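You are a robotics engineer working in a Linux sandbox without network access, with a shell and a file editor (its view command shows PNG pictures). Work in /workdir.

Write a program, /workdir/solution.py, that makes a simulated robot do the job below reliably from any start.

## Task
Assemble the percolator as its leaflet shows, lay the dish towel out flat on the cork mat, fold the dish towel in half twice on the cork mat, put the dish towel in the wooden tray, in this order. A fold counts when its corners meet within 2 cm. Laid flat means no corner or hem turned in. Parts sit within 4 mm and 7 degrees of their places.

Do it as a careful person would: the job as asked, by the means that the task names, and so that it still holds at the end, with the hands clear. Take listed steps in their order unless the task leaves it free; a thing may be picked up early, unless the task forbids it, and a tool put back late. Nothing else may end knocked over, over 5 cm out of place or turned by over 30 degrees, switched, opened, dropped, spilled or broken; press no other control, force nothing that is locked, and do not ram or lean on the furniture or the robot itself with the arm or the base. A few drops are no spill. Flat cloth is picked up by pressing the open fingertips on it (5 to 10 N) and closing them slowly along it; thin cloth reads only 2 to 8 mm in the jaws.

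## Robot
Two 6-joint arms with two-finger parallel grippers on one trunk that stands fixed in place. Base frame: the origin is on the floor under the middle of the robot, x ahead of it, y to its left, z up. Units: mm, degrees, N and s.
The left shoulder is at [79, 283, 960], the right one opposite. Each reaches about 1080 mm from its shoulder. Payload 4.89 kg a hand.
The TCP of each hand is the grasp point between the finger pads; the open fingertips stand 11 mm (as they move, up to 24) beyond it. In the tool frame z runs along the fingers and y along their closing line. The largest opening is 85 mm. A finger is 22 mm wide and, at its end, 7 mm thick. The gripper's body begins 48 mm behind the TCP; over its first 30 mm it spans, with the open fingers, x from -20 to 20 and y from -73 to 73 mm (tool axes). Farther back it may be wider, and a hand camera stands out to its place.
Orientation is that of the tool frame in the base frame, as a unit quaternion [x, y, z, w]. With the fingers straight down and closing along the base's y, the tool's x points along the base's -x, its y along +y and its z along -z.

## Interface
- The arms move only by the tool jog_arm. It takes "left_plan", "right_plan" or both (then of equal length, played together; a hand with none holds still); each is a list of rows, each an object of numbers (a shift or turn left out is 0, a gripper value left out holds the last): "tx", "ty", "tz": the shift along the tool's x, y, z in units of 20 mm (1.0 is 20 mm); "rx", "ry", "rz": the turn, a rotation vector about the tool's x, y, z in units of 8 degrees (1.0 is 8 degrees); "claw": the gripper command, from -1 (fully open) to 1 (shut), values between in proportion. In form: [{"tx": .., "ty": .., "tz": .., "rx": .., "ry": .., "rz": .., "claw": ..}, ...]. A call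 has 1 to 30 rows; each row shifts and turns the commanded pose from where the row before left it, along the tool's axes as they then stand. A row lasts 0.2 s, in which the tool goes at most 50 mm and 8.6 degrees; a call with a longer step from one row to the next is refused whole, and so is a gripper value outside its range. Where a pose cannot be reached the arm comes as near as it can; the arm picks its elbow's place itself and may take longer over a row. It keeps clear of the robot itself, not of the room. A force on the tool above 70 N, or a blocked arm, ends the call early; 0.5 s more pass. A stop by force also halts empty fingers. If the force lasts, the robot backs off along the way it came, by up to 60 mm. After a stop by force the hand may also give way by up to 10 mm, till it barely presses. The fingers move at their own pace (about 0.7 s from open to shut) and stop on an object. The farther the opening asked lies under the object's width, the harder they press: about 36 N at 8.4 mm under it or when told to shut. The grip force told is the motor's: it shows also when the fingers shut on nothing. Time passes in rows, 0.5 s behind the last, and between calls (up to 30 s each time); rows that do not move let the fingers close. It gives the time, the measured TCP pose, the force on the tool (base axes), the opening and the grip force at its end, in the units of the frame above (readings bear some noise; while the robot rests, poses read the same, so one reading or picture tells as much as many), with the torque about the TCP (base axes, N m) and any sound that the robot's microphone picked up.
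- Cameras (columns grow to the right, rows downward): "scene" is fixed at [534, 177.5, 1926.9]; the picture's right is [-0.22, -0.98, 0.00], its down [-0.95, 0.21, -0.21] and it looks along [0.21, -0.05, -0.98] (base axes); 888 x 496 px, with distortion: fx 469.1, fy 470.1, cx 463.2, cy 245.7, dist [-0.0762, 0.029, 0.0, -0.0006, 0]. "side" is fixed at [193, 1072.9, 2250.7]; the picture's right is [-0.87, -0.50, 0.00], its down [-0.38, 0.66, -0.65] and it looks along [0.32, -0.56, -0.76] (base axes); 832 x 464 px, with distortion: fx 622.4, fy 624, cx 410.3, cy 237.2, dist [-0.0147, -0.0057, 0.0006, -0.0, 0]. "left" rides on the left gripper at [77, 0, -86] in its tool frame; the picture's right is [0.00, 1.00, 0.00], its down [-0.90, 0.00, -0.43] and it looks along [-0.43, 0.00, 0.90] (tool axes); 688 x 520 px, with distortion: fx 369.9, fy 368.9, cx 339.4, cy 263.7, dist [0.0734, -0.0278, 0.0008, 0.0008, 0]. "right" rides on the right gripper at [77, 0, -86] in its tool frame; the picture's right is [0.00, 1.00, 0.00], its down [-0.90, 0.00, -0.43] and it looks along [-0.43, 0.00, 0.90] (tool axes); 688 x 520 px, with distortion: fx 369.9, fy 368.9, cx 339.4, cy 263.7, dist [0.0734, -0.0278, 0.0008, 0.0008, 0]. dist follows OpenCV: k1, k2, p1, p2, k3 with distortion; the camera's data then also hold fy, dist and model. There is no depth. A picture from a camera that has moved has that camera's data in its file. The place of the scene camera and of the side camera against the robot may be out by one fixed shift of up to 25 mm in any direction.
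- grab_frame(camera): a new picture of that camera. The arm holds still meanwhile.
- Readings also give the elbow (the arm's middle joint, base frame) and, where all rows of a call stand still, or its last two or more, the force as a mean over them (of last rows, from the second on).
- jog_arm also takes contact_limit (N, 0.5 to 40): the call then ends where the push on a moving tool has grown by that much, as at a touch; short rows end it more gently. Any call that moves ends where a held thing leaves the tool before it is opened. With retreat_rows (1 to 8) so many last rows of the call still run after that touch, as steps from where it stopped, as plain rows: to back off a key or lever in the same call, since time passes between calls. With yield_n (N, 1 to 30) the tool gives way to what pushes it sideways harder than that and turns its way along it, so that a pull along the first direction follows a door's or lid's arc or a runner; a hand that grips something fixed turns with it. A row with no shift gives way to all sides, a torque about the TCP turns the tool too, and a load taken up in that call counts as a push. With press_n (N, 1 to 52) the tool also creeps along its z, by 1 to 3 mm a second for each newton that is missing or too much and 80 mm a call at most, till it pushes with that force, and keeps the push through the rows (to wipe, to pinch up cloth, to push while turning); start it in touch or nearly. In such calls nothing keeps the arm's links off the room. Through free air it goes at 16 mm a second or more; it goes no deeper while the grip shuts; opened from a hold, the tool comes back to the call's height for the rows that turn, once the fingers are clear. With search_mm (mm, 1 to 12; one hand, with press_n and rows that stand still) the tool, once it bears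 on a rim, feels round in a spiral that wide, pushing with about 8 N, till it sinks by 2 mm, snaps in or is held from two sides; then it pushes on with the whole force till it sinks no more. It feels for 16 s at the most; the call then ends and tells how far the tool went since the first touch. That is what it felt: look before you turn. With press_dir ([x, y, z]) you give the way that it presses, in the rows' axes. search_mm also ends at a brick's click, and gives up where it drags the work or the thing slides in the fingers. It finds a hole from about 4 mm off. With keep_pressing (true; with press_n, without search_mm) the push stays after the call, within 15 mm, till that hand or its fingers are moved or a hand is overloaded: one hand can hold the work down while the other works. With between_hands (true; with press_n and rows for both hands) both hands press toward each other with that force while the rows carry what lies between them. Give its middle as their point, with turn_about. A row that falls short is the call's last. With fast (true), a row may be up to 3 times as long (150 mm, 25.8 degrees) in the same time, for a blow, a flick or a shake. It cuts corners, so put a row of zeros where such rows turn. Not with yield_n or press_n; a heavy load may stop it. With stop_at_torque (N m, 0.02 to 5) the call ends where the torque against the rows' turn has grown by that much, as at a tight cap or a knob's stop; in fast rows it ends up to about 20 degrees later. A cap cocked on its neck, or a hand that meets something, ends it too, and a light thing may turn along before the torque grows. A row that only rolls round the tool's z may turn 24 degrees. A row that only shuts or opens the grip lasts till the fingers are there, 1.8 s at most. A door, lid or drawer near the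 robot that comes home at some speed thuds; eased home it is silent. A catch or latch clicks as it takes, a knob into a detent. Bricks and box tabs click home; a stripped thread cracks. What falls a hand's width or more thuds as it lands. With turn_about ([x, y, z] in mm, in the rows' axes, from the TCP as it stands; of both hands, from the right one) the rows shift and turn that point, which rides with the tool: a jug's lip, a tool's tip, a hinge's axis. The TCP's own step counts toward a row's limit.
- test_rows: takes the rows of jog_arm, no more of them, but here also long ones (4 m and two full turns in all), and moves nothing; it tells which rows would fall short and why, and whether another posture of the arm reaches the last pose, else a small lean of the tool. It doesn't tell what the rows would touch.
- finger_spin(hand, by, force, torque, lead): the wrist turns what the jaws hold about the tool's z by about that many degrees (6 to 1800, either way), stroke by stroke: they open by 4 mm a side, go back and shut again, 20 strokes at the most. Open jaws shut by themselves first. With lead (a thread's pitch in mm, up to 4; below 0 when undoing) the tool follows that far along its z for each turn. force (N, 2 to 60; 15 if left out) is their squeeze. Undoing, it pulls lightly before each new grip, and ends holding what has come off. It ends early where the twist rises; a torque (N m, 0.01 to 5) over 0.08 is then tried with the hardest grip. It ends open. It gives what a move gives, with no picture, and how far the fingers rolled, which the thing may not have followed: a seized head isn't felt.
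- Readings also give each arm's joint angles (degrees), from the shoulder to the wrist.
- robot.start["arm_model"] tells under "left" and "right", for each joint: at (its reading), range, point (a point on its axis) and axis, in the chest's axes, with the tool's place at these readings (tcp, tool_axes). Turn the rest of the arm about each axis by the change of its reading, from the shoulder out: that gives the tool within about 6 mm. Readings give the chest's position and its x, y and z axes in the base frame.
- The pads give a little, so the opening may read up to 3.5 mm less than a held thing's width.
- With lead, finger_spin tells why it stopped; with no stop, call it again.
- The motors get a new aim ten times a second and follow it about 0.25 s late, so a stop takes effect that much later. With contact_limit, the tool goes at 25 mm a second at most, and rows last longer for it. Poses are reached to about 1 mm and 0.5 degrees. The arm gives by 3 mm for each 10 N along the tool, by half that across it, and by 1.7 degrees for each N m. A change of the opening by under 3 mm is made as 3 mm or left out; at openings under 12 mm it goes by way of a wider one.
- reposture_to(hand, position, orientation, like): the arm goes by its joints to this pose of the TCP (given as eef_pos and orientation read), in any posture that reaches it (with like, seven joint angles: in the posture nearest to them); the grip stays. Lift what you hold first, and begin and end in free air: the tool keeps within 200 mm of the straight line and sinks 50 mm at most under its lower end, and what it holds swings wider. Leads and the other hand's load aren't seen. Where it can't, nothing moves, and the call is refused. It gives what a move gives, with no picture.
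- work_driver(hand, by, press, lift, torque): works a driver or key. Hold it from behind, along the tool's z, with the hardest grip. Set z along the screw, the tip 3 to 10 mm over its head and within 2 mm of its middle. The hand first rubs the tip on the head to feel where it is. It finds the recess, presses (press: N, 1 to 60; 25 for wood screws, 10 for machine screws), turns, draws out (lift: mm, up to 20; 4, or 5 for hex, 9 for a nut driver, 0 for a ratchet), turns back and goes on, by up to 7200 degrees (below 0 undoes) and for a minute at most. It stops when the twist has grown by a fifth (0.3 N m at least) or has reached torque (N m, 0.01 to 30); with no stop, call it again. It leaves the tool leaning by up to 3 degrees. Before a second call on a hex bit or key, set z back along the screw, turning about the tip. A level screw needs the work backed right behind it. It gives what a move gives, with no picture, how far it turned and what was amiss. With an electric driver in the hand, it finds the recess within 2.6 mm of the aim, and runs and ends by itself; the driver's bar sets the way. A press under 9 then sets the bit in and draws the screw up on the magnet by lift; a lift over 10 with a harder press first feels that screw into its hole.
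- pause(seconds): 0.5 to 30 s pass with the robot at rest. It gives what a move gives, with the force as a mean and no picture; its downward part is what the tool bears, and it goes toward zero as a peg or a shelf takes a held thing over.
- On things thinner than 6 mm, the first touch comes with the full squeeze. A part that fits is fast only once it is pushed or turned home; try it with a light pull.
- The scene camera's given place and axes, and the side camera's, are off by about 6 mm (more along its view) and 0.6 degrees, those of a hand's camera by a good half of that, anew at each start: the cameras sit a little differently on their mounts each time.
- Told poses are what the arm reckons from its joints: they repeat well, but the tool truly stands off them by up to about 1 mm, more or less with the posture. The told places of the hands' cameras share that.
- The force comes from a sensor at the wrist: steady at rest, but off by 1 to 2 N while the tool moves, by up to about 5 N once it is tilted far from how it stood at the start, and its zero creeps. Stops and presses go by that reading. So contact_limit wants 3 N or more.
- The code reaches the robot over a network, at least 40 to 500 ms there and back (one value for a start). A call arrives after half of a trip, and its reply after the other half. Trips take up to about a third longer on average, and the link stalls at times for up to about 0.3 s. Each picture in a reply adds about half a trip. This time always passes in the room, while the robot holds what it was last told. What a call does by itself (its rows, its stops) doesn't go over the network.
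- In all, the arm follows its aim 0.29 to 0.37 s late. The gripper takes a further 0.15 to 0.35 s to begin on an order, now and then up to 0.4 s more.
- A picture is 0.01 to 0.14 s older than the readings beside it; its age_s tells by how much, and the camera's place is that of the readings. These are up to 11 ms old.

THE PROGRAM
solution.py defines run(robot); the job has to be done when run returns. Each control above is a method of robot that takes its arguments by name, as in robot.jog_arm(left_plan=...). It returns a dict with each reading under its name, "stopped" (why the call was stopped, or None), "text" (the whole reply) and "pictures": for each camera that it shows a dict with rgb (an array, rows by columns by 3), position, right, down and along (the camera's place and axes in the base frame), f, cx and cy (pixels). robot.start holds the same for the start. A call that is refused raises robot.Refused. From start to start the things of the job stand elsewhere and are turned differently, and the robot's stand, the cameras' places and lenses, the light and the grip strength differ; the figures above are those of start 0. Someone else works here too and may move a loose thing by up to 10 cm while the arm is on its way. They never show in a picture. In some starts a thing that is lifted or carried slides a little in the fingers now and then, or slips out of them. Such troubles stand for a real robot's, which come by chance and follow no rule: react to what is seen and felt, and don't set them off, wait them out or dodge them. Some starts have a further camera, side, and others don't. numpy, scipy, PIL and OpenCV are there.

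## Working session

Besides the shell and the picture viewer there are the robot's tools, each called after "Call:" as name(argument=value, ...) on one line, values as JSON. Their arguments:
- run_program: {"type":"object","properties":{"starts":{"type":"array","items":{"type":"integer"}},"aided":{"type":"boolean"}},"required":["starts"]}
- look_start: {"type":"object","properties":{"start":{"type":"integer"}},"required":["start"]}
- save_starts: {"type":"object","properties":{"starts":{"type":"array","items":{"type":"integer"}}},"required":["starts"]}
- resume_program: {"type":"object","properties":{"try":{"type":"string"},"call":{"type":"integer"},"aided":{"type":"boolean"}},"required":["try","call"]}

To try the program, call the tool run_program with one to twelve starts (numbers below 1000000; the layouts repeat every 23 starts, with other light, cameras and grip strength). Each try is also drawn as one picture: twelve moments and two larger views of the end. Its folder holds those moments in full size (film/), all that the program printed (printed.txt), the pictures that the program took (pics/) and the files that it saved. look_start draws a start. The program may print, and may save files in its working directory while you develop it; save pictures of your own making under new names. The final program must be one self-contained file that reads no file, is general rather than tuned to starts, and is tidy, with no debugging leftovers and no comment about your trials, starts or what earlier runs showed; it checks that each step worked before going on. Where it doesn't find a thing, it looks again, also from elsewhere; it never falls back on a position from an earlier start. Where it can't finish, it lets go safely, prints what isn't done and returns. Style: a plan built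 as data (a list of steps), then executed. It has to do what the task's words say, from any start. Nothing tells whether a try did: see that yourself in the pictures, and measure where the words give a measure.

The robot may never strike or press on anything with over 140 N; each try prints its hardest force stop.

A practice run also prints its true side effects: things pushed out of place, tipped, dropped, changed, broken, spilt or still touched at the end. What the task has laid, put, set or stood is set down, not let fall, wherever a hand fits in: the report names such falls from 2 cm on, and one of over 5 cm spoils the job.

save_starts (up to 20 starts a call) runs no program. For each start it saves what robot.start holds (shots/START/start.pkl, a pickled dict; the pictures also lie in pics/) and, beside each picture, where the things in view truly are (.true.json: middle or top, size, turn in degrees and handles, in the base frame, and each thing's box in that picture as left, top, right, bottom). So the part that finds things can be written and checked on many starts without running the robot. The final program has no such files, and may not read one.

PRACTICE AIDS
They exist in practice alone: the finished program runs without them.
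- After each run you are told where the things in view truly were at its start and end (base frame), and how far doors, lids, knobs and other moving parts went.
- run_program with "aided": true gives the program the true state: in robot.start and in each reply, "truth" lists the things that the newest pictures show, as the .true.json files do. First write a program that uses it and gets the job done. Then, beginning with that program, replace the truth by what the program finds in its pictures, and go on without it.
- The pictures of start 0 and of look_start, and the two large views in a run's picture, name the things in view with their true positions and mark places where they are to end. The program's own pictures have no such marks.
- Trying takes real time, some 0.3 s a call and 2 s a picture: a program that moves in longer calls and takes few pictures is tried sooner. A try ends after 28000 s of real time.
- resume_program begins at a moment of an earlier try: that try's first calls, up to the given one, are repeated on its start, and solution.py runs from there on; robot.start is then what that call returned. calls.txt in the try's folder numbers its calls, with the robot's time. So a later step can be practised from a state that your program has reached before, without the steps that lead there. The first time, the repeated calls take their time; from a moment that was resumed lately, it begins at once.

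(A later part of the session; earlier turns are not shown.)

```bash
cd /workdir && cat p/20_towel_sight.py p/30_arms.py
```

```text
@dataclass
class Rectangle:
    """Something oblong that lies level; length is measured along the bearing."""
    middle: np.ndarray
    bearing: float
    length: float
    width: float

    def beyond(self, points):
        """How far points lie outside the edges (negative inside)."""
        offsets = np.asarray(points, float)[..., :2] - self.middle[:2]
        return np.maximum(np.abs(offsets @ heading(self.bearing)[:2]) - self.length / 2,
                          np.abs(offsets @ heading(self.bearing + 90)[:2]) - self.width / 2)

    def corners(self):
        along, across = heading(self.bearing)[:2] * self.length / 2, heading(self.bearing + 90)[:2] * self.width / 2
        return self.middle[:2] + np.array([along + across, across - along, -along - across, along - across])


# ---------------------------------------------------------------- seeing the towel

TOWEL_LENGTH, TOWEL_WIDTH = 414.0, 293.0


def largest_patch(mask):
    count, labels, stats, _ = cv2.connectedComponentsWithStats(mask.astype(np.uint8))
    if count < 2:
        return np.zeros(mask.shape, bool)
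    return labels == 1 + np.argmax(stats[1:, cv2.CC_STAT_AREA])


def border(mask):
    """The outer border of a mask's one patch, as (row, column) pairs."""
    lines, _ = cv2.findContours(mask.astype(np.uint8), cv2.RETR_EXTERNAL, cv2.CHAIN_APPROX_NONE)
    return max(lines, key=len)[:, 0, ::-1]


@dataclass
class Tip:
    """A jutting corner of the outline: its place, the bearing that halves it and its angle."""
    place: np.ndarray
    inward: float
    angle: float


@dataclass(frozen=True)
class Form:
    """The outline of the towel in one state: its size, and how far sides and corners may be off."""
    name: str
    lengths: tuple
    widths: tuple
    stray: float
    bluntness: float


FLAT = Form("flat", (406, 422), (287, 301), 6, 6.5)
NEARLY_FLAT = Form("flat", (404, 424), (286, 303), 7, 12)
ROUGHLY_FLAT = Form("flat", (398, 426), (280, 305), 30, 45)
HALVED = Form("folded in half", (285, 309), (198, 215), 10, 14)
ROUGHLY_HALVED = Form("folded in half", (282, 318), (196, 217), 18, 18)
QUARTERED = Form("folded in four", (197, 221), (139, 160), 10, 16)


class LyingTowel:
    """The towel as the hand cameras see it from above; its area is 0 if they do not."""

    def __init__(self, shots, middle, z, half=(290, 400)):
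        self.grid = grid = Grid(middle, *half, 1.0)
        view = mosaic(shots, grid, z)
        red = cv2.morphologyEx((view.seen & (view.red > 0.4)).astype(np.uint8), cv2.MORPH_OPEN, grid.disc(1))
        cloth = view.seen & (view.red > -0.3) & ((view.yellow < -0.2) | (view.red > 0.45))
        cloth &= cv2.dilate(red, grid.disc(13)) > 0
        cloth = cv2.morphologyEx(cloth.astype(np.uint8), cv2.MORPH_OPEN, grid.disc(1))
        self.mask = ndimage.binary_fill_holes(largest_patch(cloth))
        self.area, self.middle = float(self.mask.sum()), middle
        if self.area < 4000:
            self.area = 0.0
            return
        self.outline = grid.place(border(self.mask))
        self.middle = grid.xy[self.mask].mean(axis=0)
        self.depth = ndimage.distance_transform_edt(self.mask)
        self.whole = bool(view.seen[cv2.dilate(self.mask.astype(np.uint8), grid.disc(4)) > 0].all())
        slope = sum(part * ndimage.gaussian_filter(view.red, 1.5, order=order)
                    for part, order in ((1, (1, 0)), (1j, (0, 1))))
        strength = np.abs(slope) ** 2 * (self.depth > 5)
        weave = strength * np.exp(4j * np.angle(slope))
        self.weave = np.angle(ndimage.gaussian_filter(weave, 12))

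    def depth_at(self, points):
        """How far inside the outline these points lie (0 outside)."""
        return self.grid.read(self.depth, points)

    def tips(self):
        line, count = self.outline, len(self.outline)
        back, ahead_of = (np.roll(line, shift, axis=0) - line for shift in (28, -28))
        back, ahead_of = (np.arctan2(v[:, 1], v[:, 0]) for v in (back, ahead_of))
        opening = np.abs(wrap(np.degrees(ahead_of - back)))
        halving = np.degrees(np.angle(np.exp(1j * back) + np.exp(1j * ahead_of)))
        sharpest = ndimage.minimum_filter1d(opening + 1e-6 * np.arange(count), 41, mode="wrap")
        found = np.nonzero((opening + 1e-6 * np.arange(count) == sharpest) & (opening < 140))[0]
        return [Tip(line[k], halving[k], opening[k]) for k in found
                if self.depth_at([line[k] + 10 * heading(halving[k])[:2]])[0] > 0.5]

    def near_hem(self):
        """Both ends of a long hem that faces the robot and lies open, with the stripes along it; else None."""
        def merit(left, right):
            bearing = angle_of(left.place - right.place)
            if (not TOWEL_LENGTH - 28 < gap(left.place, right.place) < TOWEL_LENGTH + 18
                    or abs(bearing - 90) > 35 or max(left.angle, right.angle) > 135):
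                return 0.0
            line = np.linspace(left.place, right.place, 24)[3:-3]
            stripes = np.maximum(np.cos(self.weave - 4 * np.radians(bearing)), 0) ** 2 * self.mask
            inside, outside = (self.grid.read(stripes, line + depth * heading(bearing - 90)[:2]) for depth in (25, -24))
            return inside.mean() - outside.mean()

        best = max(permutations(self.tips(), 2), key=lambda tips: merit(*tips), default=None)
        note("  near hem", best and (round(merit(*best), 2), [(t.place, round(t.angle)) for t in best]))
        if best is None or merit(*best) < 0.6:
            return None
        squared = [min(self.corners(), key=partial(gap, tip.place)) for tip in best]
        return {hand: corner if gap(corner, tip.place) < 14 else tip.place
                for hand, corner, tip in zip(SIDE, squared, best)}

    def rectangle(self):
        """The rectangle that fits the outline best, its bearing along the longer sides."""
        middle, size, bearing = cv2.minAreaRect(self.outline.astype(np.float32))
        fit = least_squares(lambda v: Rectangle(v[:2], *v[2:]).beyond(self.outline), [*middle, bearing, *size],
                            loss="soft_l1", f_scale=2)
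        bearing, length, width = fit.x[2:] + [0, 1, 1]
        if length < width:
            bearing, length, width = bearing + 90, width, length
        return Rectangle(fit.x[:2], wrap(bearing, 180), length, width)

    def corners(self):
        """Where neighbouring sides meet, each side taken as straight over its last 100 mm."""
        box, found = self.rectangle().corners(), []
        for k, corner in enumerate(box):
            ways = [unit(box[(k + step) % 4] - corner) for step in (1, -1)]
            local = (self.outline - corner) @ np.transpose(ways)
            offsets = []
            for along, across in (local.T, local.T[::-1]):
                side = (along > 12) & (along < 100) & (across < np.minimum(along, 40))
                offsets.append(np.polyfit(along[side], across[side], 1)[1] if side.sum() > 20 else 0.0)
            found.append(corner + offsets[0] * ways[1] + offsets[1] * ways[0])
        return found

    def bluntness(self):
        """How far the outline stays short of each corner."""
        return [float(np.linalg.norm(self.outline - corner, axis=1).min()) for corner in self.corners()]

    def lies_as(self, form):
        shape = self.rectangle()
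        return (form.lengths[0] < shape.length < form.lengths[1] and form.widths[0] < shape.width < form.widths[1]
                and np.percentile(np.abs(shape.beyond(self.outline)), 97) < form.stray
                and max(self.bluntness()) < form.bluntness)


def farthest_cloth(shot, grid, z):
    """The cloth farthest from the robot in a grazing view, in which it looks pale; None if there is none."""
    view = Layers(shot, grid, z)
    pale = view.seen & ~view.green & (view.yellow < -0.27) & (view.red > -0.3)
    cloth = largest_patch(cv2.morphologyEx(pale.astype(np.uint8), cv2.MORPH_OPEN, grid.disc(3)))
    return grid.xy[cloth][-1] if cloth.sum() * grid.step ** 2 > 300 else None


def hanging_tip(shot, near):
    """The ray to the lowest point of the towel, which hangs about the upright line through 'near'."""
    red, yellow = tints(cv2.GaussianBlur(shot.rgb, (0, 0), 1.0))
    pale = (shot.free > 0) & (shot.rgb.min(axis=2) > 70) & (np.abs(red - yellow) < 0.2)
    cast_red, cast_yellow = (np.median(t[pale]) if pale.sum() > 2000 else 0.1 for t in (red, yellow))
    red, yellow = red - cast_red, yellow - cast_yellow
    green = cv2.GaussianBlur(shot.rgb[..., 1], (0, 0), 0.7)
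    sliver = green < 0.8 * cv2.morphologyEx(green, cv2.MORPH_CLOSE, np.ones((1, 45)))
    sure = largest_patch(cv2.morphologyEx(((shot.free > 0) & (red > 0.3) & (red - yellow > 0.4)).astype(np.uint8),
                                          cv2.MORPH_CLOSE, np.ones((15, 15))))
    cloth = ((red > 0.17) & (red - yellow > 0.15)) | (sliver & (red > 0.02) & (red - yellow > -0.06))
    cloth &= ndimage.distance_transform_edt(~sure) < 120
    cloth = cv2.morphologyEx(((cloth | sure) & (shot.free > 0)).astype(np.uint8), cv2.MORPH_CLOSE, np.ones((5, 5)))
    cloth = largest_patch(cloth)
    if cloth.sum() < 400:
        return None
    pixels = border(cloth)[:, ::-1]
    place, rays = shot.pose()[0], shot.rays(pixels)
    toward = at(np.asarray(near) - place, 0)
    heights = rays[:, 2] / np.maximum(rays @ unit(toward), 0.1)
    lowest = int(np.argmin(heights))
    column, row = pixels[lowest]
    cut_off = cv2.erode(shot.free, np.ones((9, 9)), borderValue=0)[row, column] == 0
    return None if cut_off else (place, rays[lowest])


def meeting_point(rays):
    """The point nearest to several rays, and its largest distance from one of them."""
    across = [np.eye(3) - np.outer(way, way) for _, way in rays]
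    point = np.linalg.solve(sum(across), sum(m @ place for m, (place, _) in zip(across, rays)))
    return point, max(np.linalg.norm(m @ (point - place)) for m, (place, _) in zip(across, rays))


# ---------------------------------------------------------------- the arms

SHOULDER = {hand: np.array([60.0, 420.0 * side, 960.0]) for hand, side in SIDE.items()}
FINGERTIP = 23.0
FULL_OPENING = 85.0
UPPER_ARM, FOREARM, LONGEST_STRETCH, SHARPEST_BEND = 425.0, 392.0, 804.0, 269.0


def arm_plane(hand, place, frame):
    """For a tool pose: the bearing of the arm's plane, the arm's stretch in it and the wrist's bend."""
    wrist = place - 242 * frame[:, 2] - SHOULDER[hand]
    bearing = angle_of(wrist) + SIDE[hand] * np.degrees(np.arcsin(min(1.0, 133.5 / np.hypot(*wrist[:2]))))
    onward = unit(np.cross(frame[:, 2], heading(bearing + 90)))
    forearm_end = wrist - 100 * onward
    out, up = forearm_end @ heading(bearing), forearm_end[2]
    stretch = np.hypot(out, up)
    elbow = np.arccos(np.clip((stretch ** 2 + FOREARM ** 2 - UPPER_ARM ** 2) / (2 * stretch * FOREARM), -1, 1))
    return bearing, stretch, np.degrees(np.arctan2(out, up) + elbow + np.arctan2(onward[2], onward @ heading(bearing)))


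def within_reach(hand, place, frame):
    """The frame, tipped toward the shoulder as little as the arm's length asks."""
    toward = angle_of(SHOULDER[hand] - place + 242 * frame[:, 2])
    for angle in range(46):
        tipped = lean(frame, toward, angle)
        if arm_plane(hand, place, tipped)[1] <= LONGEST_STRETCH:
            return tipped
    raise Trouble(f"the {hand} hand cannot reach {np.round(place)}")


def by_fingertips(point, frame, opening=0.0):
    """The tool pose that has the fingertips at this point; they draw back as they open."""
    return point - (FINGERTIP - 12 * (opening / FULL_OPENING) ** 3) * frame[:, 2], frame


def pose_values(hand, place, frame):
    """A pose as place, lean and yaw, the yaw counted so that the wrist never rolls through its stop."""
    axis = np.cross(frame[:, 2], UP)
    swing = axis * np.arctan2(np.linalg.norm(axis), -frame[2, 2]) / max(np.linalg.norm(axis), 1e-9)
    yaw = angle_of(-Rotation.from_rotvec(-swing).apply(frame[:, 0]))
    bearing = arm_plane(hand, place, frame)[0]
    return [*place, *swing, bearing + wrap(yaw - bearing)]


def poses_along(keys, marks):
    """The places and turns at these fractional indices into a list of pose values."""
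    values = np.stack([np.interp(marks, np.arange(len(keys)), column) for column in np.transpose(keys)], axis=1)
    yaws = Rotation.from_rotvec(np.outer(np.radians(values[:, 6]), UP))
    return values[:, :3], Rotation.from_rotvec(values[:, 3:6]) * yaws * Rotation.from_matrix(down())


def steps_along(keys, marks):
    """The shifts and turns from each mark to the next, in the tool's axes."""
    places, turns = poses_along(keys, marks)
    back = turns[:-1].inv()
    return back.apply(np.diff(places, axis=0)), (back * turns[1:]).as_rotvec(degrees=True)


def claw(opening):
    return float(np.clip(1 - 2 * opening / FULL_OPENING, -1, 1))


class Arms:
    """Both arms, moved by poses in the base frame."""

    def __init__(self, robot):
        self.robot, self.state = robot, robot.start
        self.mounts = {hand: np.zeros(6) for hand in SIDE}

    def place(self, hand):
        return np.array(self.state[hand + "_eef_pos"], float)

    def frame(self, hand):
        return Rotation.from_quat(self.state[hand + "_orientation"]).as_matrix()

    def opening(self, hand):
        return float(self.state[hand + "_width"])

    def shifted(self, hand, shift):
        return self.place(hand) + shift, self.frame(hand)

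    def look(self, hand):
        picture = self.robot.grab_frame(camera=hand)["pictures"][hand]
        return Shot(picture, hand, self.opening(hand), self.mounts[hand])

    def jog(self, rows, **options):
        """Plays rows for one hand or both; tells whether the robot cut the call short."""
        try:
            self.state = self.robot.jog_arm(**{hand + "_plan": plan for hand, plan in rows.items()}, **options)
        except self.robot.Refused as refusal:
            raise Trouble(f"a move was refused ({refusal})")
        note_state(self)
        return bool(self.state["stopped"])

    def move(self, ways, pace=45.0, ramp=1, rest=0, opening=None, contact=None, press=None, tries=4):
        """Takes each hand through its pose or list of poses, at pace mm a row.

        ramp rows ease the start and the end, and rest rows let things settle. With contact (N)
        the move ends at a touch, and the result tells whether it did. With press (N) the
        fingertips bear on what is under them all the way.
        """
        ways = {hand: way if isinstance(way, list) else [way] for hand, way in ways.items()}
        keys = {}
        for hand, way in ways.items():
            poses = [(place, within_reach(hand, place, frame)) for place, frame in way]
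            keys[hand] = [pose_values(hand, *pose) for pose in [self.shifted(hand, 0)] + poses]
        legs = len(next(iter(keys.values()))) - 1
        fine = np.linspace(0, legs, 20 * legs + 1)
        costs = [np.linalg.norm(part, axis=1) / limit for values in keys.values()
                 for part, limit in zip(steps_along(values, fine), (pace, 8.2))]
        spent = np.concatenate([[0], np.cumsum(np.max(costs, axis=0) + 1e-6)])
        speeds = np.convolve(np.ones(int(np.ceil(spent[-1]))), np.ones(ramp))
        marks = np.interp(np.concatenate([[0], np.cumsum(speeds)]) / speeds.sum() * spent[-1], spent, fine)
        rows = {}
        for hand, values in keys.items():
            shifts, turns = steps_along(values, marks)
            numbers = np.vstack([np.zeros((3 if press else 0, 6)), np.hstack([shifts / 20, turns / 8]), np.zeros((rest, 6))])
            rows[hand] = [dict(zip(("tx", "ty", "tz", "rx", "ry", "rz"), row)) for row in numbers.tolist()]
            if opening is not None:
                rows[hand][0]["claw"] = claw(opening)
        options = {name: value for name, value in (("contact_limit", contact), ("press_n", press)) if value}
        for first in range(0, len(numbers), 30):
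            if self.jog({hand: plan[first:first + 30] for hand, plan in rows.items()}, **options):
                if contact is not None:
                    return True
                if "left the tool" not in self.state["stopped"] or tries == 1:
                    raise Trouble(f"a move was stopped ({self.state['stopped']})")
                places = {hand: poses_along(values, fine)[0] for hand, values in keys.items()}
                off = sum(np.linalg.norm(places[hand] - self.place(hand), axis=1) for hand in keys)
                leg = min(int(fine[np.argmin(off)]), legs - 1)
                rest_of_ways = {hand: way[leg:] for hand, way in ways.items()}
                return self.move(rest_of_ways, pace, ramp, rest, opening, None, press, tries - 1)
        for hand, values in keys.items():
            if np.linalg.norm(self.place(hand) - values[-1][:3]) > 25:
                raise Trouble(f"the {hand} hand fell short of {np.round(values[-1][:3])}")
        return False

    def grip(self, hands, opening):
        self.jog({hand: [{"claw": claw(opening)}] for hand in hands})

    def pinch(self, hands, force=8):
        """Presses the open fingertips on cloth and shuts them slowly along it."""
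        for _ in range(4):
            opening = max(13.0, *(self.opening(hand) for hand in hands))
            stages = [*np.linspace(opening, 13, int(opening / 6))[1:], 0, 0, 0, 0]
            rows = [{"tx": 0.0}] + [{"claw": claw(stage), "tx": 0.002 * (-1) ** k} for k, stage in enumerate(stages)]
            if not self.jog({hand: rows for hand in hands}, press_n=force):
                return

    def withdraw(self, height):
        """Draws hands that are below a height back along their fingers, then up to it."""
        ways = {}
        for hand in SIDE:
            place, frame = self.shifted(hand, -45 * self.frame(hand)[:, 2])
            if place[2] < height:
                ways[hand] = [(place, frame), (at(place, height), frame)]
        if ways:
            self.move(ways)
```

```bash
cd /workdir && cat p/50_towel.py
```

```text
# ---------------------------------------------------------------- handling the towel

HANG_HEIGHT = 1500.0
EMPTY_GRIP, JAMMED_GRIP = 0.8, 14.0
PINCH_OPENING, CORNER_CLEARANCE = 42.0, 30.0
OVERHANG, PRESS_INSET = 18.0, 34.0


def laying_way(end, way, hanging, drag):
    """Fingertip places that brush the hanging cloth onto the surface and draw it out toward 'end'."""
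    stations = ((hanging + drag + 25, hanging + 25), (hanging + drag - 5, hanging - 8),
                (hanging - 15, hanging - 28), (30, 26), (0, 0))
    return [end - back * way + height * UP for back, height in stations]


class Towel:
    """Spreading, folding and stowing the towel."""

    def __init__(self, arms, table):
        self.arms, self.table = arms, table
        self.spot = self.seen = self.seen_at = None
        self.open_side = self.open_end = None
        self.stalled = False

    @property
    def middle(self):
        """Where the towel is spread: on the mat, toward the side away from the percolator."""
        return self.table.mat.middle + (-35, -45)

    def view(self):
        """The towel from above, sought where it was left and then farther to both sides."""
        if self.seen_at is self.arms.state:
            return self.seen
        spot = self.middle if self.spot is None else self.spot
        for middle in (spot, self.middle - (0, 300), self.middle + (0, 260)):
            for height in (LOOK_HEIGHT, LOOK_HEIGHT + 130):
                seen = LyingTowel(self.table.overview(middle, height), middle, self.table.mat_z + 2)
                if seen.area and (seen.whole or height > LOOK_HEIGHT):
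                    self.seen, self.seen_at, self.spot = seen, self.arms.state, seen.middle
                    note_seen(self.arms, seen)
                    return seen
                middle = seen.middle
        raise Trouble("the towel was not found")

    def expect(self, form):
        seen = self.view()
        if not seen.lies_as(form):
            raise Spoiled(f"the towel does not lie {form.name}")
        return seen

    def holds(self, hand):
        return EMPTY_GRIP < self.arms.opening(hand) < JAMMED_GRIP

    def check_hold(self, hands):
        note_towel(self.arms, "held")
        for hand in hands:
            if not self.holds(hand):
                raise Trouble(f"the {hand} hand has no cloth in its fingers")

    def pinch(self, grips):
        """Pinches up a ridge of flat cloth with each hand at its (place, bearing of the camera).

        Where reach asks for it, the hands lean alike about their closing lines, so that both fingertips bear.
        """
        def pose(hand, angle):
            place, camera = grips[hand]
            frame = lean(down(camera + 180), 180 + wrap(camera - 180, 180), angle)
            return by_fingertips(at(place, self.table.mat_z + 3.5), frame)

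        angle = next((angle for angle in range(0, 25, 2)
                      if all(arm_plane(hand, *pose(hand, angle))[1] <= LONGEST_STRETCH - 2 for hand in grips)), 24)
        poses = {hand: pose(hand, angle) for hand in grips}
        self.arms.move({hand: [(place + 130 * UP, frame), (place + 25 * UP, frame)]
                        for hand, (place, frame) in poses.items()}, opening=PINCH_OPENING)
        self.arms.move(poses, pace=15)
        self.arms.pinch(grips)
        self.check_hold(grips)

    def let_go(self):
        """Lowers whatever cloth the hands hold onto the mat, opens them and lifts them clear."""
        for hand in sorted(SIDE, key=lambda hand: -self.arms.place(hand)[2]):
            if self.holds(hand) and self.arms.place(hand)[2] > self.table.mat_z + 70:
                self.lower(hand)
                self.spot = self.middle
        self.arms.grip(SIDE, 45)
        self.arms.withdraw(self.table.mat_z + 190)

    def lower(self, hand):
        other, side = OTHER[hand], SIDE[hand]
        high = np.clip(self.arms.place(hand)[2], self.table.mat_z + 200, self.table.mat_z + 480)
        aside = at(self.middle + (-60, -side * 330), self.table.mat_z + 330)
        if self.holds(other):
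            aside = at(self.middle + (0, -side * 150), self.table.mat_z + 45)
        self.arms.move({hand: [(at(self.middle + (60, side * 110), high), self.held(hand, 50)),
                               (at(self.middle + (0, side * 110), self.table.mat_z + 45), facing(hand))],
                        other: [(at(aside, min(high, aside[2] + 300)), self.held(other, 50)), (aside, facing(other))]})

    # -- from a heap to two flaps

    def hang_pose(self, hand):
        place = at([self.middle[0], np.clip(self.table.mat.middle[1], -50, 40)], HANG_HEIGHT)
        return place, self.held(hand, 60, 25)

    @staticmethod
    def held(hand, tilt, inward=0):
        """The frame in which a hand holds hanging cloth: fingers tipped forward and turned inward."""
        yaw = -SIDE[hand] * inward
        return lean(facing(hand, yaw), yaw + 180, tilt)

    @staticmethod
    def level_view(hand, point, inward, distance):
        frame = ahead(-SIDE[hand] * inward, 65)
        return point - distance * heading(-SIDE[hand] * inward) - frame @ CAMERA_PLACE, frame

    def hang_up(self, hand, first):
        """Raises the held towel, by way of the pose 'first', while the other hand turns to watch it."""
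        place, frame = self.hang_pose(hand)
        watcher = OTHER[hand]
        self.arms.move({hand: [first, (place, frame)],
                        watcher: [self.arms.shifted(watcher, 0), self.level_view(watcher, at(place, 1080), 35, 400)]},
                       ramp=6, rest=4)
        self.spot = self.middle
        self.check_hold([hand])

    def lowest_corner(self, hand):
        """Where the hanging towel's lowest corner is, from level views of it."""
        guess, rays = at(self.arms.place(OTHER[hand]), 1080), []
        for inward, distance in ((35, 400), (55, 300), (15, 300), (45, 260), (25, 260)):
            self.arms.move({hand: self.level_view(hand, guess, inward, distance)}, rest=2, opening=FULL_OPENING)
            ray = hanging_tip(self.arms.look(hand), guess)
            if ray is None:
                continue
            rays.append(ray)
            if len(rays) < 3:
                guess[2] = ray[0][2] + ray[1][2] * gap(guess, ray[0]) / np.hypot(*ray[1][:2])
                guess[2] = np.clip(guess[2], HANG_HEIGHT - 560, HANG_HEIGHT - 200)
                continue
            point, miss = min((meeting_point(some) for some in combinations(rays, 3)), key=lambda found: found[1])
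            note("  tip", point, "miss %.1f" % miss, len(rays))
            if miss < 6 and gap(point, guess) < 160:
                return point
        raise Trouble("the hanging towel's lowest corner was not found")

    def take_lowest_corner(self, hand):
        """Grips that corner; gives the distance between the hands."""
        frame = ahead(-35 * SIDE[hand], 85)
        for above, beyond in ((16, -6), (20, 6), (27, 2)):
            place = self.lowest_corner(hand) + above * UP + beyond * frame[:, 2]
            note_towel(self.arms, "hanging")
            self.arms.move({hand: [(place - 110 * frame[:, 2], frame), (place, frame)]}, ramp=2, rest=1)
            self.arms.grip([hand], 0)
            if self.holds(hand):
                return float(np.linalg.norm(self.arms.place("left") - self.arms.place("right")))
            self.arms.move({hand: self.arms.shifted(hand, -120 * frame[:, 2])}, opening=FULL_OPENING, rest=3)
        raise Trouble("the hanging corner could not be gripped")

    def hand_over(self, taker, span):
        """The taker becomes the upper hand; the other lets go below it."""
        giver, side = OTHER[taker], SIDE[taker]
        line, span = at(self.hang_pose(taker)[0], 1190), min(0.8 * span, 330)
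        across = np.array([0.0, side, 0.0])
        self.arms.move({taker: [(line + span / 2 * across, self.held(taker, 70, 30)),
                                (line + 20 * across, self.held(taker, 60, 25))],
                        giver: [(line - span / 2 * across, self.held(giver, 60, 30)),
                                (line + 20 * across - 0.7 * span * (across + UP), self.held(giver, 50, 30))]})
        self.arms.grip([giver], FULL_OPENING)
        self.hang_up(taker, self.arms.shifted(taker, 60 * UP))

    def pick_up(self):
        """Pinches the heap near its end, clear of the tray's walls, and hangs it up; gives the hand."""
        seen = self.view()
        reach = np.linalg.norm(seen.outline - seen.middle, axis=1) - 0.3 * (seen.outline[:, 0] - seen.middle[0])
        edge = seen.outline[np.argmax(reach)]
        inward = unit(seen.grid.xy[seen.mask & (np.linalg.norm(seen.grid.xy - edge, axis=2) < 90)].mean(axis=0) - edge)
        places = seen.grid.xy[(seen.depth > min(14, 0.7 * seen.depth.max()))]
        unsafe = (np.abs(self.table.tray.beyond(places) + 4) < 50) | (places[:, 0] < self.table.front + 35)
        place = places[np.argmin(np.linalg.norm(places - edge - 54 * inward, axis=1) + 1000 * unsafe)]
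        hand, frame = "left" if place[1] > 60 else "right", down(wrap(angle_of(inward), 180))
        aside = at(self.middle + (-150, -SIDE[hand] * 380), self.table.mat_z + 300)
        self.arms.move({OTHER[hand]: (aside, ahead(SIDE[hand] * 30, 40)),
                        hand: (at(place, self.table.mat_z + 150), frame)}, opening=54)
        self.arms.move({hand: (at(place, self.table.mat_z + 60), frame)})
        self.arms.move({hand: (at(place, self.table.mat_z + 10), frame)}, contact=4)
        self.arms.pinch([hand])
        self.check_hold([hand])
        self.hang_up(hand, self.arms.shifted(hand, 130 * UP))
        return hand

    def open_out(self):
        """Gets hold of two opposite corners and trails the towel on the mat between them, in two flaps."""
        upper = self.pick_up()
        for turn_over in range(4):
            span = self.take_lowest_corner(OTHER[upper])
            note("  span", round(span))
            if turn_over > 0 and span > TOWEL_LENGTH:
                break
            upper = OTHER[upper]
            self.hand_over(upper, span)
        else:
            raise Trouble("no two opposite corners were caught")
        line, mat = self.hang_pose(upper)[0], self.table.mat.middle

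        def way(hand, side):
            y = max(mat[1] - 20, -90) + side * span / 2
            between = [line[0] + 30, line[1] + side * 170, 1250 if hand == upper else 1100]
            stations = ((150, 335, 55), (135, 280, 50), (55, 228, 50), (-160, 31, 35))
            return [(np.array(between), self.held(hand, 68, 15))] + [
                (np.array([mat[0] + x, y, self.table.mat_z + z]), self.held(hand, tilt)) for x, z, tilt in stations]

        self.arms.move({hand: way(hand, side) for hand, side in SIDE.items()}, pace=38, ramp=3)
        self.check_hold(SIDE)

    # -- from two flaps to flat

    def take_flap_corner(self):
        """One hand lets go and pinches the larger flap's long hem beside its corner.

        Gives that hand and the length of hem between both hands.
        """
        z = self.table.mat_z + 2
        line = (self.arms.place("left") + self.arms.place("right")) / 2
        grid = Grid(line + (190, 0, 0), 130, 210, 1.5)
        ends = {hand: farthest_cloth(self.arms.look(hand), grid, z) for hand in SIDE}
        hand = max(SIDE, key=lambda hand: 0 if ends[hand] is None else ends[hand][0])
        guess = line[:2] + (240, 85 * SIDE[hand]) if ends[hand] is None else ends[hand]
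        side, kept = SIDE[hand], self.arms.place(OTHER[hand]) + 12 * self.arms.frame(OTHER[hand])[:, 2]
        self.arms.grip([hand], 35)
        self.arms.move({hand: [self.arms.shifted(hand, np.array([-20, 20 * side, 25])),
                               self.arms.shifted(hand, np.array([-20, 20 * side, 150])),
                               viewpoint(at(guess - (60, 0), z), facing(hand), 330)]}, rest=2)
        seen = LyingTowel([self.arms.look(hand)], guess - (40, 0), z, (150, 200))
        tips = [tip for tip in seen.tips() if gap(tip.place, guess) < 50] if seen.area else []
        note_towel(self.arms, "flaps"); note("  flap", hand, guess, kept, [(t.place, round(t.angle), round(gap(t.place, kept))) for t in tips])
        tips = [tip for tip in tips if TOWEL_LENGTH - 75 < gap(tip.place, kept) < TOWEL_LENGTH + 5]
        if not tips:
            raise Trouble("no corner of a flap lies free")
        tip = min(tips, key=lambda tip: tip.angle)
        along = unit(kept[:2] - tip.place)
        place = tip.place + (CORNER_CLEARANCE + PINCH_OPENING / 2) * along
        fingers, inward = np.outer([-0.5, 0.5], PINCH_OPENING * along), heading(angle_of(along) - 90 * side)[:2]
        place = next((place + step * inward for step in range(-10, 40)
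                      if seen.depth_at(place + step * inward + fingers).min() > 13), place)
        self.pinch({hand: (place, angle_of(inward))})
        return hand, gap(place, kept) - PINCH_OPENING / 2 + 2

    def draw_over_edge(self, ways, y, span, frame):
        """Lifts a hem along 'ways', lets the towel hang before the table and draws it onto the mat.

        The table's edge keeps the trailing corners from tucking under. frame gives a hand's frame for a tilt.
        """
        front, end = self.table.front, self.middle[0] + TOWEL_WIDTH / 2 - OVERHANG
        stations = ((front - 35, TOWEL_WIDTH + 25, 15), (front - 35, 130, 5), (front + 60, 55, -10),
                    (end - 40, 22, -12), (end, 5, -12))
        for hand, side in SIDE.items():
            ways[hand] += [by_fingertips(np.array([x, y + side * span / 2, self.table.mat_z + z]), frame(hand, tilt))
                           for x, z, tilt in stations]
        self.arms.move({hand: way[:-4] for hand, way in ways.items()}, pace=36, ramp=4, rest=3)
        self.spot = self.middle
        note_towel(self.arms, "hung")
        self.arms.move({hand: way[-4:] for hand, way in ways.items()}, pace=32, ramp=2)
        self.check_hold(SIDE)
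        self.release(heading(0))

    def lay_by_hem(self):
        """Spreads the two flaps by the long hem between a held corner and a pinched one."""
        pincher, span = self.take_flap_corner()
        ways = {hand: [self.arms.shifted(hand, np.array([-20, 0, 110]))] for hand in SIDE}
        self.draw_over_edge(ways, self.middle[1] - SIDE[pincher] * 20, span,
                            lambda hand, tilt: down() if hand == pincher else self.held(hand, tilt))

    def lay_by_near_hem(self, corners):
        """Takes the near hem by its faces and spreads the towel again, the other side up."""
        ys = self.take_near_edge(corners, 16)
        self.grip_faces(ys)
        ways = {hand: [by_fingertips(np.array([self.table.front, ys[hand], self.table.mat_z + 130]), self.held(hand, 50))]
                for hand in SIDE}
        self.draw_over_edge(ways, self.middle[1], ys["left"] - ys["right"], self.held)

    def smooth_corners(self, seen):
        """Strokes turned-in corners outward while the other hand holds the towel down."""
        shape = seen.rectangle()
        for corner, missing in zip(seen.corners(), seen.bluntness()):
            if FLAT.bluntness < missing < 45:
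                hand = "left" if corner[1] > shape.middle[1] else "right"
                outward = shape.bearing + 45 + 90 * round((angle_of(corner - shape.middle) - shape.bearing - 45) / 90)
                way, frame = heading(outward)[:2], facing(hand, wrap(outward, 180))
                rest = (shape.middle + 0.2 * (shape.middle - corner), facing(OTHER[hand]))
                note("  smooth", corner, missing, outward)
                self.slide({hand: [(corner - (2 * missing + 22) * way, frame), (corner + 8 * way, frame)],
                            OTHER[hand]: [rest, rest]}, force=4)

    def spread(self, attempt):
        """Works the towel flat: by two opposite corners, then by one long hem, then by the other."""
        if self.stalled or self.view().near_hem() is None:
            self.stalled = False
            self.open_out()
            self.lay_by_hem()
        for form in (FLAT, FLAT, FLAT, NEARLY_FLAT):
            corners = self.view().near_hem()
            if corners is None:
                raise Trouble("the towel's near hem does not lie open")
            self.lay_by_near_hem(corners)
            if self.view().lies_as(ROUGHLY_FLAT):
                self.smooth_corners(self.view())
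            if self.view().lies_as(form):
                return
        self.stalled = True
        raise Trouble("the towel would not lie flat")

    # -- taking an edge by its faces

    def slide(self, ways, opening=0.0, force=7):
        """Presses the fingertips on the cloth and slides it; each way is a list of (place, frame)."""
        def poses(way, height):
            return [by_fingertips(at(place, self.table.mat_z + height), frame, opening) for place, frame in way]

        self.arms.move({hand: poses(way[:1], 110) + poses(way[:1], 35) for hand, way in ways.items()}, opening=opening)
        self.arms.move({hand: poses(way[:1], 6) for hand, way in ways.items()}, pace=15)
        self.arms.move({hand: poses(way[1:], 6) for hand, way in ways.items()}, pace=12, press=force, rest=1)
        self.arms.move({hand: self.arms.shifted(hand, 60 * UP) for hand in ways})

    def splayed(self, hand, tilt, splay):
        """The frame for an edge that runs along y, the wrist set outward by splay."""
        return lean(self.held(hand, 90, splay), 0, 90 - tilt)

    def grip_faces(self, ys, splay=0):
        """Grips, at these y, the cloth that hangs over the table's front edge."""
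        def way(hand, tilt):
            frame = self.splayed(hand, tilt, splay)
            tips = np.array([self.table.front - 1 - splay / 6, ys[hand], self.table.mat_z - 2])
            return [by_fingertips(tips + (-40, 0, 75), self.splayed(hand, 45, splay)),
                    by_fingertips(tips - 40 * frame[:, 2], frame), by_fingertips(tips, frame)]

        def flattest(hand):
            ways = [way(hand, tilt) for tilt in range(80, 49, -2)]
            return next((w for w in ways if max(arm_plane(hand, *pose)[2] for pose in w) < SHARPEST_BEND), ways[-1])

        self.arms.move({hand: flattest(hand) for hand in ys}, pace=30, opening=64)
        self.arms.grip(ys, 0)
        self.check_hold(ys)

    def take_near_edge(self, corners, inset):
        """Slides the edge between two corners over the table's front and grips it near both ends."""
        along = unit(corners["left"] - corners["right"])
        inward = np.array([along[1], -along[0]])
        middle, half = (corners["left"] + corners["right"]) / 2, gap(*corners.values()) / 2 - inset
        goal = np.array([self.table.front - OVERHANG, middle[1]])
        self.slide({hand: [(middle + side * half * along + PRESS_INSET * inward, facing(hand, angle_of(inward))),
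                           (goal + (PRESS_INSET, side * (half + 1)), facing(hand))] for hand, side in SIDE.items()})
        self.spot = self.spot + goal - middle
        note_towel(self.arms, "slid")
        return {hand: middle[1] + side * half for hand, side in SIDE.items()}

    @staticmethod
    def ends(corners, near):
        """The left and the right one of the two near or the two far corners."""
        pair = sorted(sorted(corners, key=lambda corner: corner[0], reverse=not near)[:2], key=lambda corner: -corner[1])
        return dict(zip(SIDE, pair))

    def release(self, way):
        """Opens the fingers on an edge just laid down and strokes it flat along the way."""
        note_towel(self.arms, "laid")
        self.arms.move({hand: self.arms.shifted(hand, 3 * UP) for hand in SIDE}, opening=18, rest=3)
        self.arms.move({hand: [self.arms.shifted(hand, 30 * way + 2 * UP), self.arms.shifted(hand, 38 * way + 80 * UP)]
                        for hand in SIDE}, pace=25)

    # -- folding

    def fold_once(self, attempt):
        """Lifts the towel along its middle line, so that it hangs in half, and lays it down."""
        shape = self.expect(NEARLY_FLAT).rectangle()
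        far = "left" if shape.middle[1] > 0 else "right"
        way = heading(90 * SIDE[far])
        crease, span = wrap(shape.bearing + 90, 180), shape.width - 50
        middle, hanging = at(shape.middle, self.table.mat_z), shape.length / 2 - PINCH_OPENING / 2

        def pair(point, bearing, tilt=0, reach=span + 1):
            frame = lean(down(bearing), angle_of(way), tilt)
            return {hand: by_fingertips(point + (1 if hand == far else -1) * reach / 2 * heading(bearing), frame) for hand in SIDE}

        def through(pairs):
            return {hand: [poses[hand] for poses in pairs] for hand in SIDE}

        self.arms.move(through([pair(middle + (-30, 0, 200), -45 * -SIDE[far], 0, span + 70),
                                pair(middle + (-30, 0, 160), crease, 0, span + 20)]), opening=PINCH_OPENING)
        self.pinch({hand: (shape.middle + (1 if hand == far else -1) * span / 2 * heading(crease)[:2], crease + 180)
                    for hand in SIDE})
        self.spot = np.array([self.table.mat.middle[0] - MAT_SIZE[0] / 2 + TOWEL_WIDTH / 2 + 10, 55 * SIDE[far]])
        self.open_side = -SIDE[far]
        end = at(self.spot, self.table.mat_z + 8) + (shape.length / 4 - PINCH_OPENING / 2) * way
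        stations = laying_way(end, way, hanging - 8, 25)
        top = stations[0][2] - middle[2] + 8
        self.arms.move(through([pair(middle + (-12, 0, 0.55 * top), crease), pair(middle + (-20, 0, top), crease, 10),
                                pair(stations[0] + 8 * UP, 0, 30)]), pace=30, ramp=3, rest=2)
        self.check_hold(SIDE)
        self.arms.move(through([pair(station, 0, tilt) for station, tilt in zip(stations, (30, 30, 30, 30, 35))]), pace=30, ramp=2)
        note_towel(self.arms, "laid")
        self.arms.move({hand: self.arms.shifted(hand, 5 * UP) for hand in SIDE}, opening=24, rest=2)
        self.arms.move({hand: [self.arms.shifted(hand, 25 * way + 10 * UP), self.arms.shifted(hand, 40 * way + 90 * UP)]
                        for hand in SIDE})
        self.arms.move(through([pair(at(self.spot + (-30, 0), self.table.mat_z + 230), 45 * SIDE[far], 0, span + 70)]))
        self.expect(HALVED)

    def fold_again(self, attempt):
        """Takes the near edge by its faces and carries it over onto the far one."""
        inset, depth = 22, OVERHANG - 2
        ys = self.take_near_edge(self.ends(self.expect(ROUGHLY_HALVED).corners(), near=True), inset)
        goals = self.ends(self.view().corners(), near=False)
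        self.grip_faces(ys, 9)
        along = unit(goals["left"] - goals["right"])
        onward = np.array([along[1], -along[0], 0])
        goal = (goals["left"] + goals["right"]) / 2 - (depth + 1) * onward[:2]
        half, ways = (ys["left"] - ys["right"]) / 2, {}
        for hand, side in SIDE.items():
            start = np.array([self.table.front - 2, ys[hand], self.table.mat_z])
            end = at(goal + side * half * along, self.table.mat_z + 9)
            ways[hand] = [by_fingertips(start + part * (end - start) + height * UP, self.splayed(hand, tilt, 9))
                          for part, height, tilt in zip((.12, .3, .5, .72, .9, 1), (45, 90, 118, 95, 50, 0), (55, 30, 5, -12, -12, -12))]
        self.arms.move(ways, pace=22, ramp=2)
        self.release(onward)
        self.spot = (goals["left"] + goals["right"]) / 2 - (TOWEL_WIDTH / 4, 0)
        self.open_end = 90.0 * self.open_side
        self.expect(QUARTERED)

    # -- into the tray

    def bundle(self):
        """The folded towel's outline; the bearing of its open end is kept up to date."""
        shape = self.expect(QUARTERED).rectangle()
        self.open_end += wrap(shape.bearing - self.open_end, 180)
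        return shape

    def draw_open_end(self, shape, x):
        """Draws the bundle by its open end, in a curve, till that end faces the robot at this x; gives its y."""
        outward, bend = heading(self.open_end)[:2], wrap(180 - self.open_end)
        start = shape.middle + (shape.length / 2 - PRESS_INSET) * outward
        goal = np.array([x + PRESS_INSET, shape.middle[1] + (shape.length / 2 + abs(bend) / 2) * outward[1]])
        pull = start + gap(start, goal) * 0.4 * outward, goal + (gap(start, goal) * 0.4, 0)
        way = []
        for part in np.linspace(0, 1, 6):
            weights = [(1 - part) ** 3, 3 * (1 - part) ** 2 * part, 3 * (1 - part) * part ** 2, part ** 3]
            way.append((weights @ np.array([start, *pull, goal]), down(-bend * (1 - min(1, 1.25 * part)))))
        self.arms.move({"left": (at(self.middle + (-170, 440), self.table.mat_z + 300), facing("left"))})
        self.slide({"right": way}, FULL_OPENING)
        self.spot, self.open_end = goal + (shape.length / 2 - PRESS_INSET, 0), self.open_end + 0.6 * bend
        note_towel(self.arms, "slid")
        return goal[1]

    def in_tray(self):
        return self.table.tray.beyond(self.view().outline).max() < 0

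    def stow(self, attempt):
        """Turns the bundle's open end to the robot, takes all four layers there and lays it in the tray."""
        shape = self.bundle()
        if self.in_tray():
            return
        if self.table.tray.beyond(self.seen.outline).min() < 5:
            raise Spoiled("the towel lies on the tray's rim")
        if abs(wrap(180 - self.open_end)) > 25:
            self.draw_open_end(shape, self.table.front + 40)
            shape = self.bundle()
        offset = 12 * self.open_side
        y = self.draw_open_end(shape, self.table.front - OVERHANG) + offset
        self.grip_faces({"right": y})
        depth, floor = OVERHANG - 2, self.table.mat_z - MAT_THICKNESS + TRAY_FLOOR
        hanging = shape.length - depth - 12
        end = at(self.table.tray.middle + (depth + 8 - shape.length / 2, offset), floor + 12)
        stations = [np.array([self.table.front + 40, y, floor + 120]),
                    np.array([self.table.front + 150, y, floor + hanging + 75]),
                    end + (hanging + 5, 0, hanging + 63), end + (hanging + 5, 0, hanging + 5),
                    end + (hanging - 15, 0, hanging - 22), end + (22, 0, 20), end]
        way = [by_fingertips(station, self.held("right", tilt))
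               for station, tilt in zip(stations, (55, 30, 25, 25, 25, 25, 25))]
        self.arms.move({"right": way[:2]}, pace=28, ramp=3, rest=1)
        self.check_hold(["right"])
        self.spot = self.table.tray.middle
        self.arms.move({"right": way[2]}, pace=28, ramp=4, rest=3)
        self.check_hold(["right"])
        self.arms.move({"right": way[3:]}, pace=22, ramp=2)
        note_towel(self.arms, "laid")
        self.arms.move({"right": self.arms.shifted("right", 3 * UP)}, opening=18, rest=3)
        self.arms.move({"right": [self.arms.shifted("right", np.array(shift)) for shift in ([-22, 0, 14], [-30, 0, 120])]},
                       pace=20)
        self.expect(QUARTERED)
        if not self.in_tray():
            raise Spoiled("the towel does not lie inside the tray")
```

```bash
cd /workdir && cat p/40_table.py p/60_plan.py; cat mk.sh lg2.sh x/tw.py
```

```text
# ---------------------------------------------------------------- the table

MAT_SIZE, MAT_THICKNESS = (400.0, 560.0), 4.0
TRAY_SIZE, TRAY_RIM, TRAY_FLOOR = (285.0, 225.0), 35.0, 6.0
REACH_MIDDLE = np.array([790.0, 0.0])
LOOK_HEIGHT = 1090.0


def facing(hand, yaw=0.0):
    """Fingers down and closing toward the bearing yaw, the camera on the hand's own side."""
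    return down(yaw - 90 * SIDE[hand])


class Table:
    """The work top with the cork mat and the tray, measured with the hand cameras."""

    def __init__(self, arms):
        self.arms = arms
        self.mat = self.mat_z = self.front = self.tray = None

    def overview(self, middle, height=LOOK_HEIGHT):
        """Two pictures from above, one from each side of a middle, as far as the arms reach across."""
        x = np.clip(middle[0] - 20, 600, 840)
        self.arms.move({hand: (np.array([x, side * max(side * middle[1] + 128, -130), height]), facing(hand))
                        for hand, side in SIDE.items()}, rest=2, opening=FULL_OPENING)
        return [self.arms.look(hand) for hand in SIDE]

    def find_mat(self, shots, middle):
        grid = Grid(middle, 330, 480, 2.0)
        view = mosaic(shots, grid, self.mat_z)
        score, middle, bearing = find_rectangle(view, grid, MAT_SIZE, view.brown, view.green)
        note("mat", round(score, 2), middle, bearing, self.mat_z)
        if score < 0.3:
            raise Trouble("the cork mat is not in view")
        self.mat = Rectangle(middle, bearing, *MAT_SIZE)

    def find_front(self, shots):
        """The table's front edge: where its top ends between the mat and the robot."""
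        grid = Grid(self.mat.middle - (MAT_SIZE[0] / 2 + 40, 0), 60, 200, 1.0)
        view = mosaic(shots, grid, self.mat_z - MAT_THICKNESS)
        rise = np.diff(view.green.mean(axis=1))
        row = int(np.argmax(ndimage.uniform_filter1d(rise, 5)))
        if rise[max(row - 4, 0):row + 5].sum() < 0.4:
            raise Trouble("the table's front edge is not in view")
        self.front = grid.place([row + 0.5, 0])[0]
        note("front", self.front)

    def survey(self, attempt):
        """Finds the mat, then calibrates both hand cameras and the mat's height on its grain."""
        middle = REACH_MIDDLE + (0, (0, 120, -120)[attempt % 3])
        shots = self.overview(middle - (40, 0)) + self.overview(middle + (40, 0))
        agreement, self.mat_z = max(cork_height(*shots[k::2], middle) for k in (0, 1))
        note("cork", self.mat_z, agreement)
        if agreement < 0.3:
            raise Trouble("no cork is in view")
        self.find_mat(shots, middle)
        for yaw, tilt, distance in ((-55, 0, 270), (0, 22, 270), (0, -15, 330), (55, 0, 270)):
            self.arms.move({hand: viewpoint(at(self.mat.middle + (-60, 190 * side), self.mat_z),
                                            ahead(yaw * side, tilt), distance) for hand, side in SIDE.items()}, rest=2)
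            shots += [self.arms.look(hand) for hand in SIDE]
        self.mat_z = calibrate(shots, self.arms.mounts, self.mat.middle, self.mat_z)
        self.find_mat(shots, self.mat.middle)
        self.find_front(shots)
        self.tray = self.find_tray()

    def find_tray(self):
        """The rim of the tray beside the mat."""
        rim = self.mat_z - MAT_THICKNESS + TRAY_RIM
        middle = self.mat.middle - (20, (MAT_SIZE[1] + TRAY_SIZE[1]) / 2 + 30)
        for shift in ((0, 0), (-60, -80), (60, -80), (0, 0)):
            target = at(middle + shift, rim)
            self.arms.move({"right": viewpoint(target + (25, 0, 0), ahead(0, 18), 380)}, rest=2, opening=FULL_OPENING)
            grid = Grid(target, 260, 260, 2.0)
            view = Layers(self.arms.look("right"), grid, rim)
            wood = view.seen & ~view.green & (view.yellow > -0.3) & (self.mat.beyond(grid.xy) > 8)
            score, found, bearing = find_rectangle(view, grid, TRAY_SIZE, wood, view.seen & ~wood)
            note("tray", round(score, 2), found, bearing)
            if score > 0.5 and gap(found, target) < 50:
                return Rectangle(found, bearing, *TRAY_SIZE)
            if score > 0.3:
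                middle = found - shift
        raise Trouble("the wooden tray was not found")


# ---------------------------------------------------------------- the plan

@dataclass(eq=False)
class Step:
    """One piece of the job; act does it and checks it, and let_go frees the hands when that fails."""
    aim: str
    act: Callable
    let_go: Callable
    tries: int
    begin_again_at: "Step" = None
    failures: int = 0


def make_plan(arms):
    table = Table(arms)
    percolator, towel = Percolator(arms, table), Towel(arms, table)
    spreading = Step("lay the dish towel out flat on the cork mat", towel.spread, towel.let_go, 9)
    if V.get('towel'): return [Step("find", table.survey, None, 1), spreading, Step("fold the dish towel in half", towel.fold_once, towel.let_go, 5, spreading), Step("fold the dish towel in half again", towel.fold_again, towel.let_go, 5, spreading), Step("put the dish towel in the wooden tray", towel.stow, towel.let_go, 5, spreading)]
    return [
        Step("find the cork mat and the tray", table.survey, partial(arms.withdraw, LOOK_HEIGHT), 3),
        *(Step(f"fit the {part.name}", partial(percolator.fit, part), percolator.let_go, 5) for part in PARTS),
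        spreading,
        Step("fold the dish towel in half", towel.fold_once, towel.let_go, 5, spreading),
        Step("fold the dish towel in half again", towel.fold_again, towel.let_go, 5, spreading),
        Step("put the dish towel in the wooden tray", towel.stow, towel.let_go, 5, spreading),
    ]


def execute(plan):
    """Works through the steps, trying again where one fails; gives the steps that are left undone."""
    index = 0
    while index < len(plan):
        step = plan[index]
        note("STEP", step.aim, step.failures)
        if _t.time() - note_state.t0 > V.get('limit', 4500): break
        try:
            step.act(step.failures)
            index += 1
        except Trouble as trouble:
            if not V: print(f"Could not {step.aim}: {trouble}.")
            note("TROUBLE", trouble)
            step.failures += 1
            try:
                step.let_go()
            except Trouble as hitch:
                print(f"While letting go: {hitch}.")
                note("TROUBLE2", hitch)
            if isinstance(trouble, Spoiled):
                index = plan.index(step.begin_again_at)
            if step.failures >= step.tries:
                break
    return plan[index:]


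def run(robot):
    undone = execute(make_plan(Arms(robot)))
    note("END", [step.aim for step in undone])
    print("Not done: " + "; ".join(step.aim for step in undone) if undone else "The job is done.")
#!/bin/bash
cd /workdir; cat p/*.py $1 > solution.py; python3 -m pyflakes solution.py 2>/dev/null; python3 -c "import ast;ast.parse(open('solution.py').read())"; wc -l solution.py
#!/bin/bash
# short log of a full batch
cd /workdir; for d in runs/$1_start${2:-*}; do echo "== $d $(tail -3 $d/log.txt | grep -o ' r[0-9]* t[0-9]*' | tail -1)"; grep -E "^(STEP|TROUBLE|EXC|END|  seen|  span|  flap)|left the tool" $d/log.txt | grep -v -E "^STEP (fit|find).* 0$" | sed -E 's/stopped in row [0-9]+ //; s/ [lr]\[[0-9].*//; s/^STEP /#/; s/the dish towel //; s/out flat on the cork mat//; s/  seen \[[^]]*\]//; s/ True//; s/stray /s/; s/area /a/; s/blunt //; s/array\(//g; s/  +/ /g; s/, /,/g; s/\.\]/]/g' | cut -c1-${3:-110}; done
V.update(towel=1, limit=1500)
```

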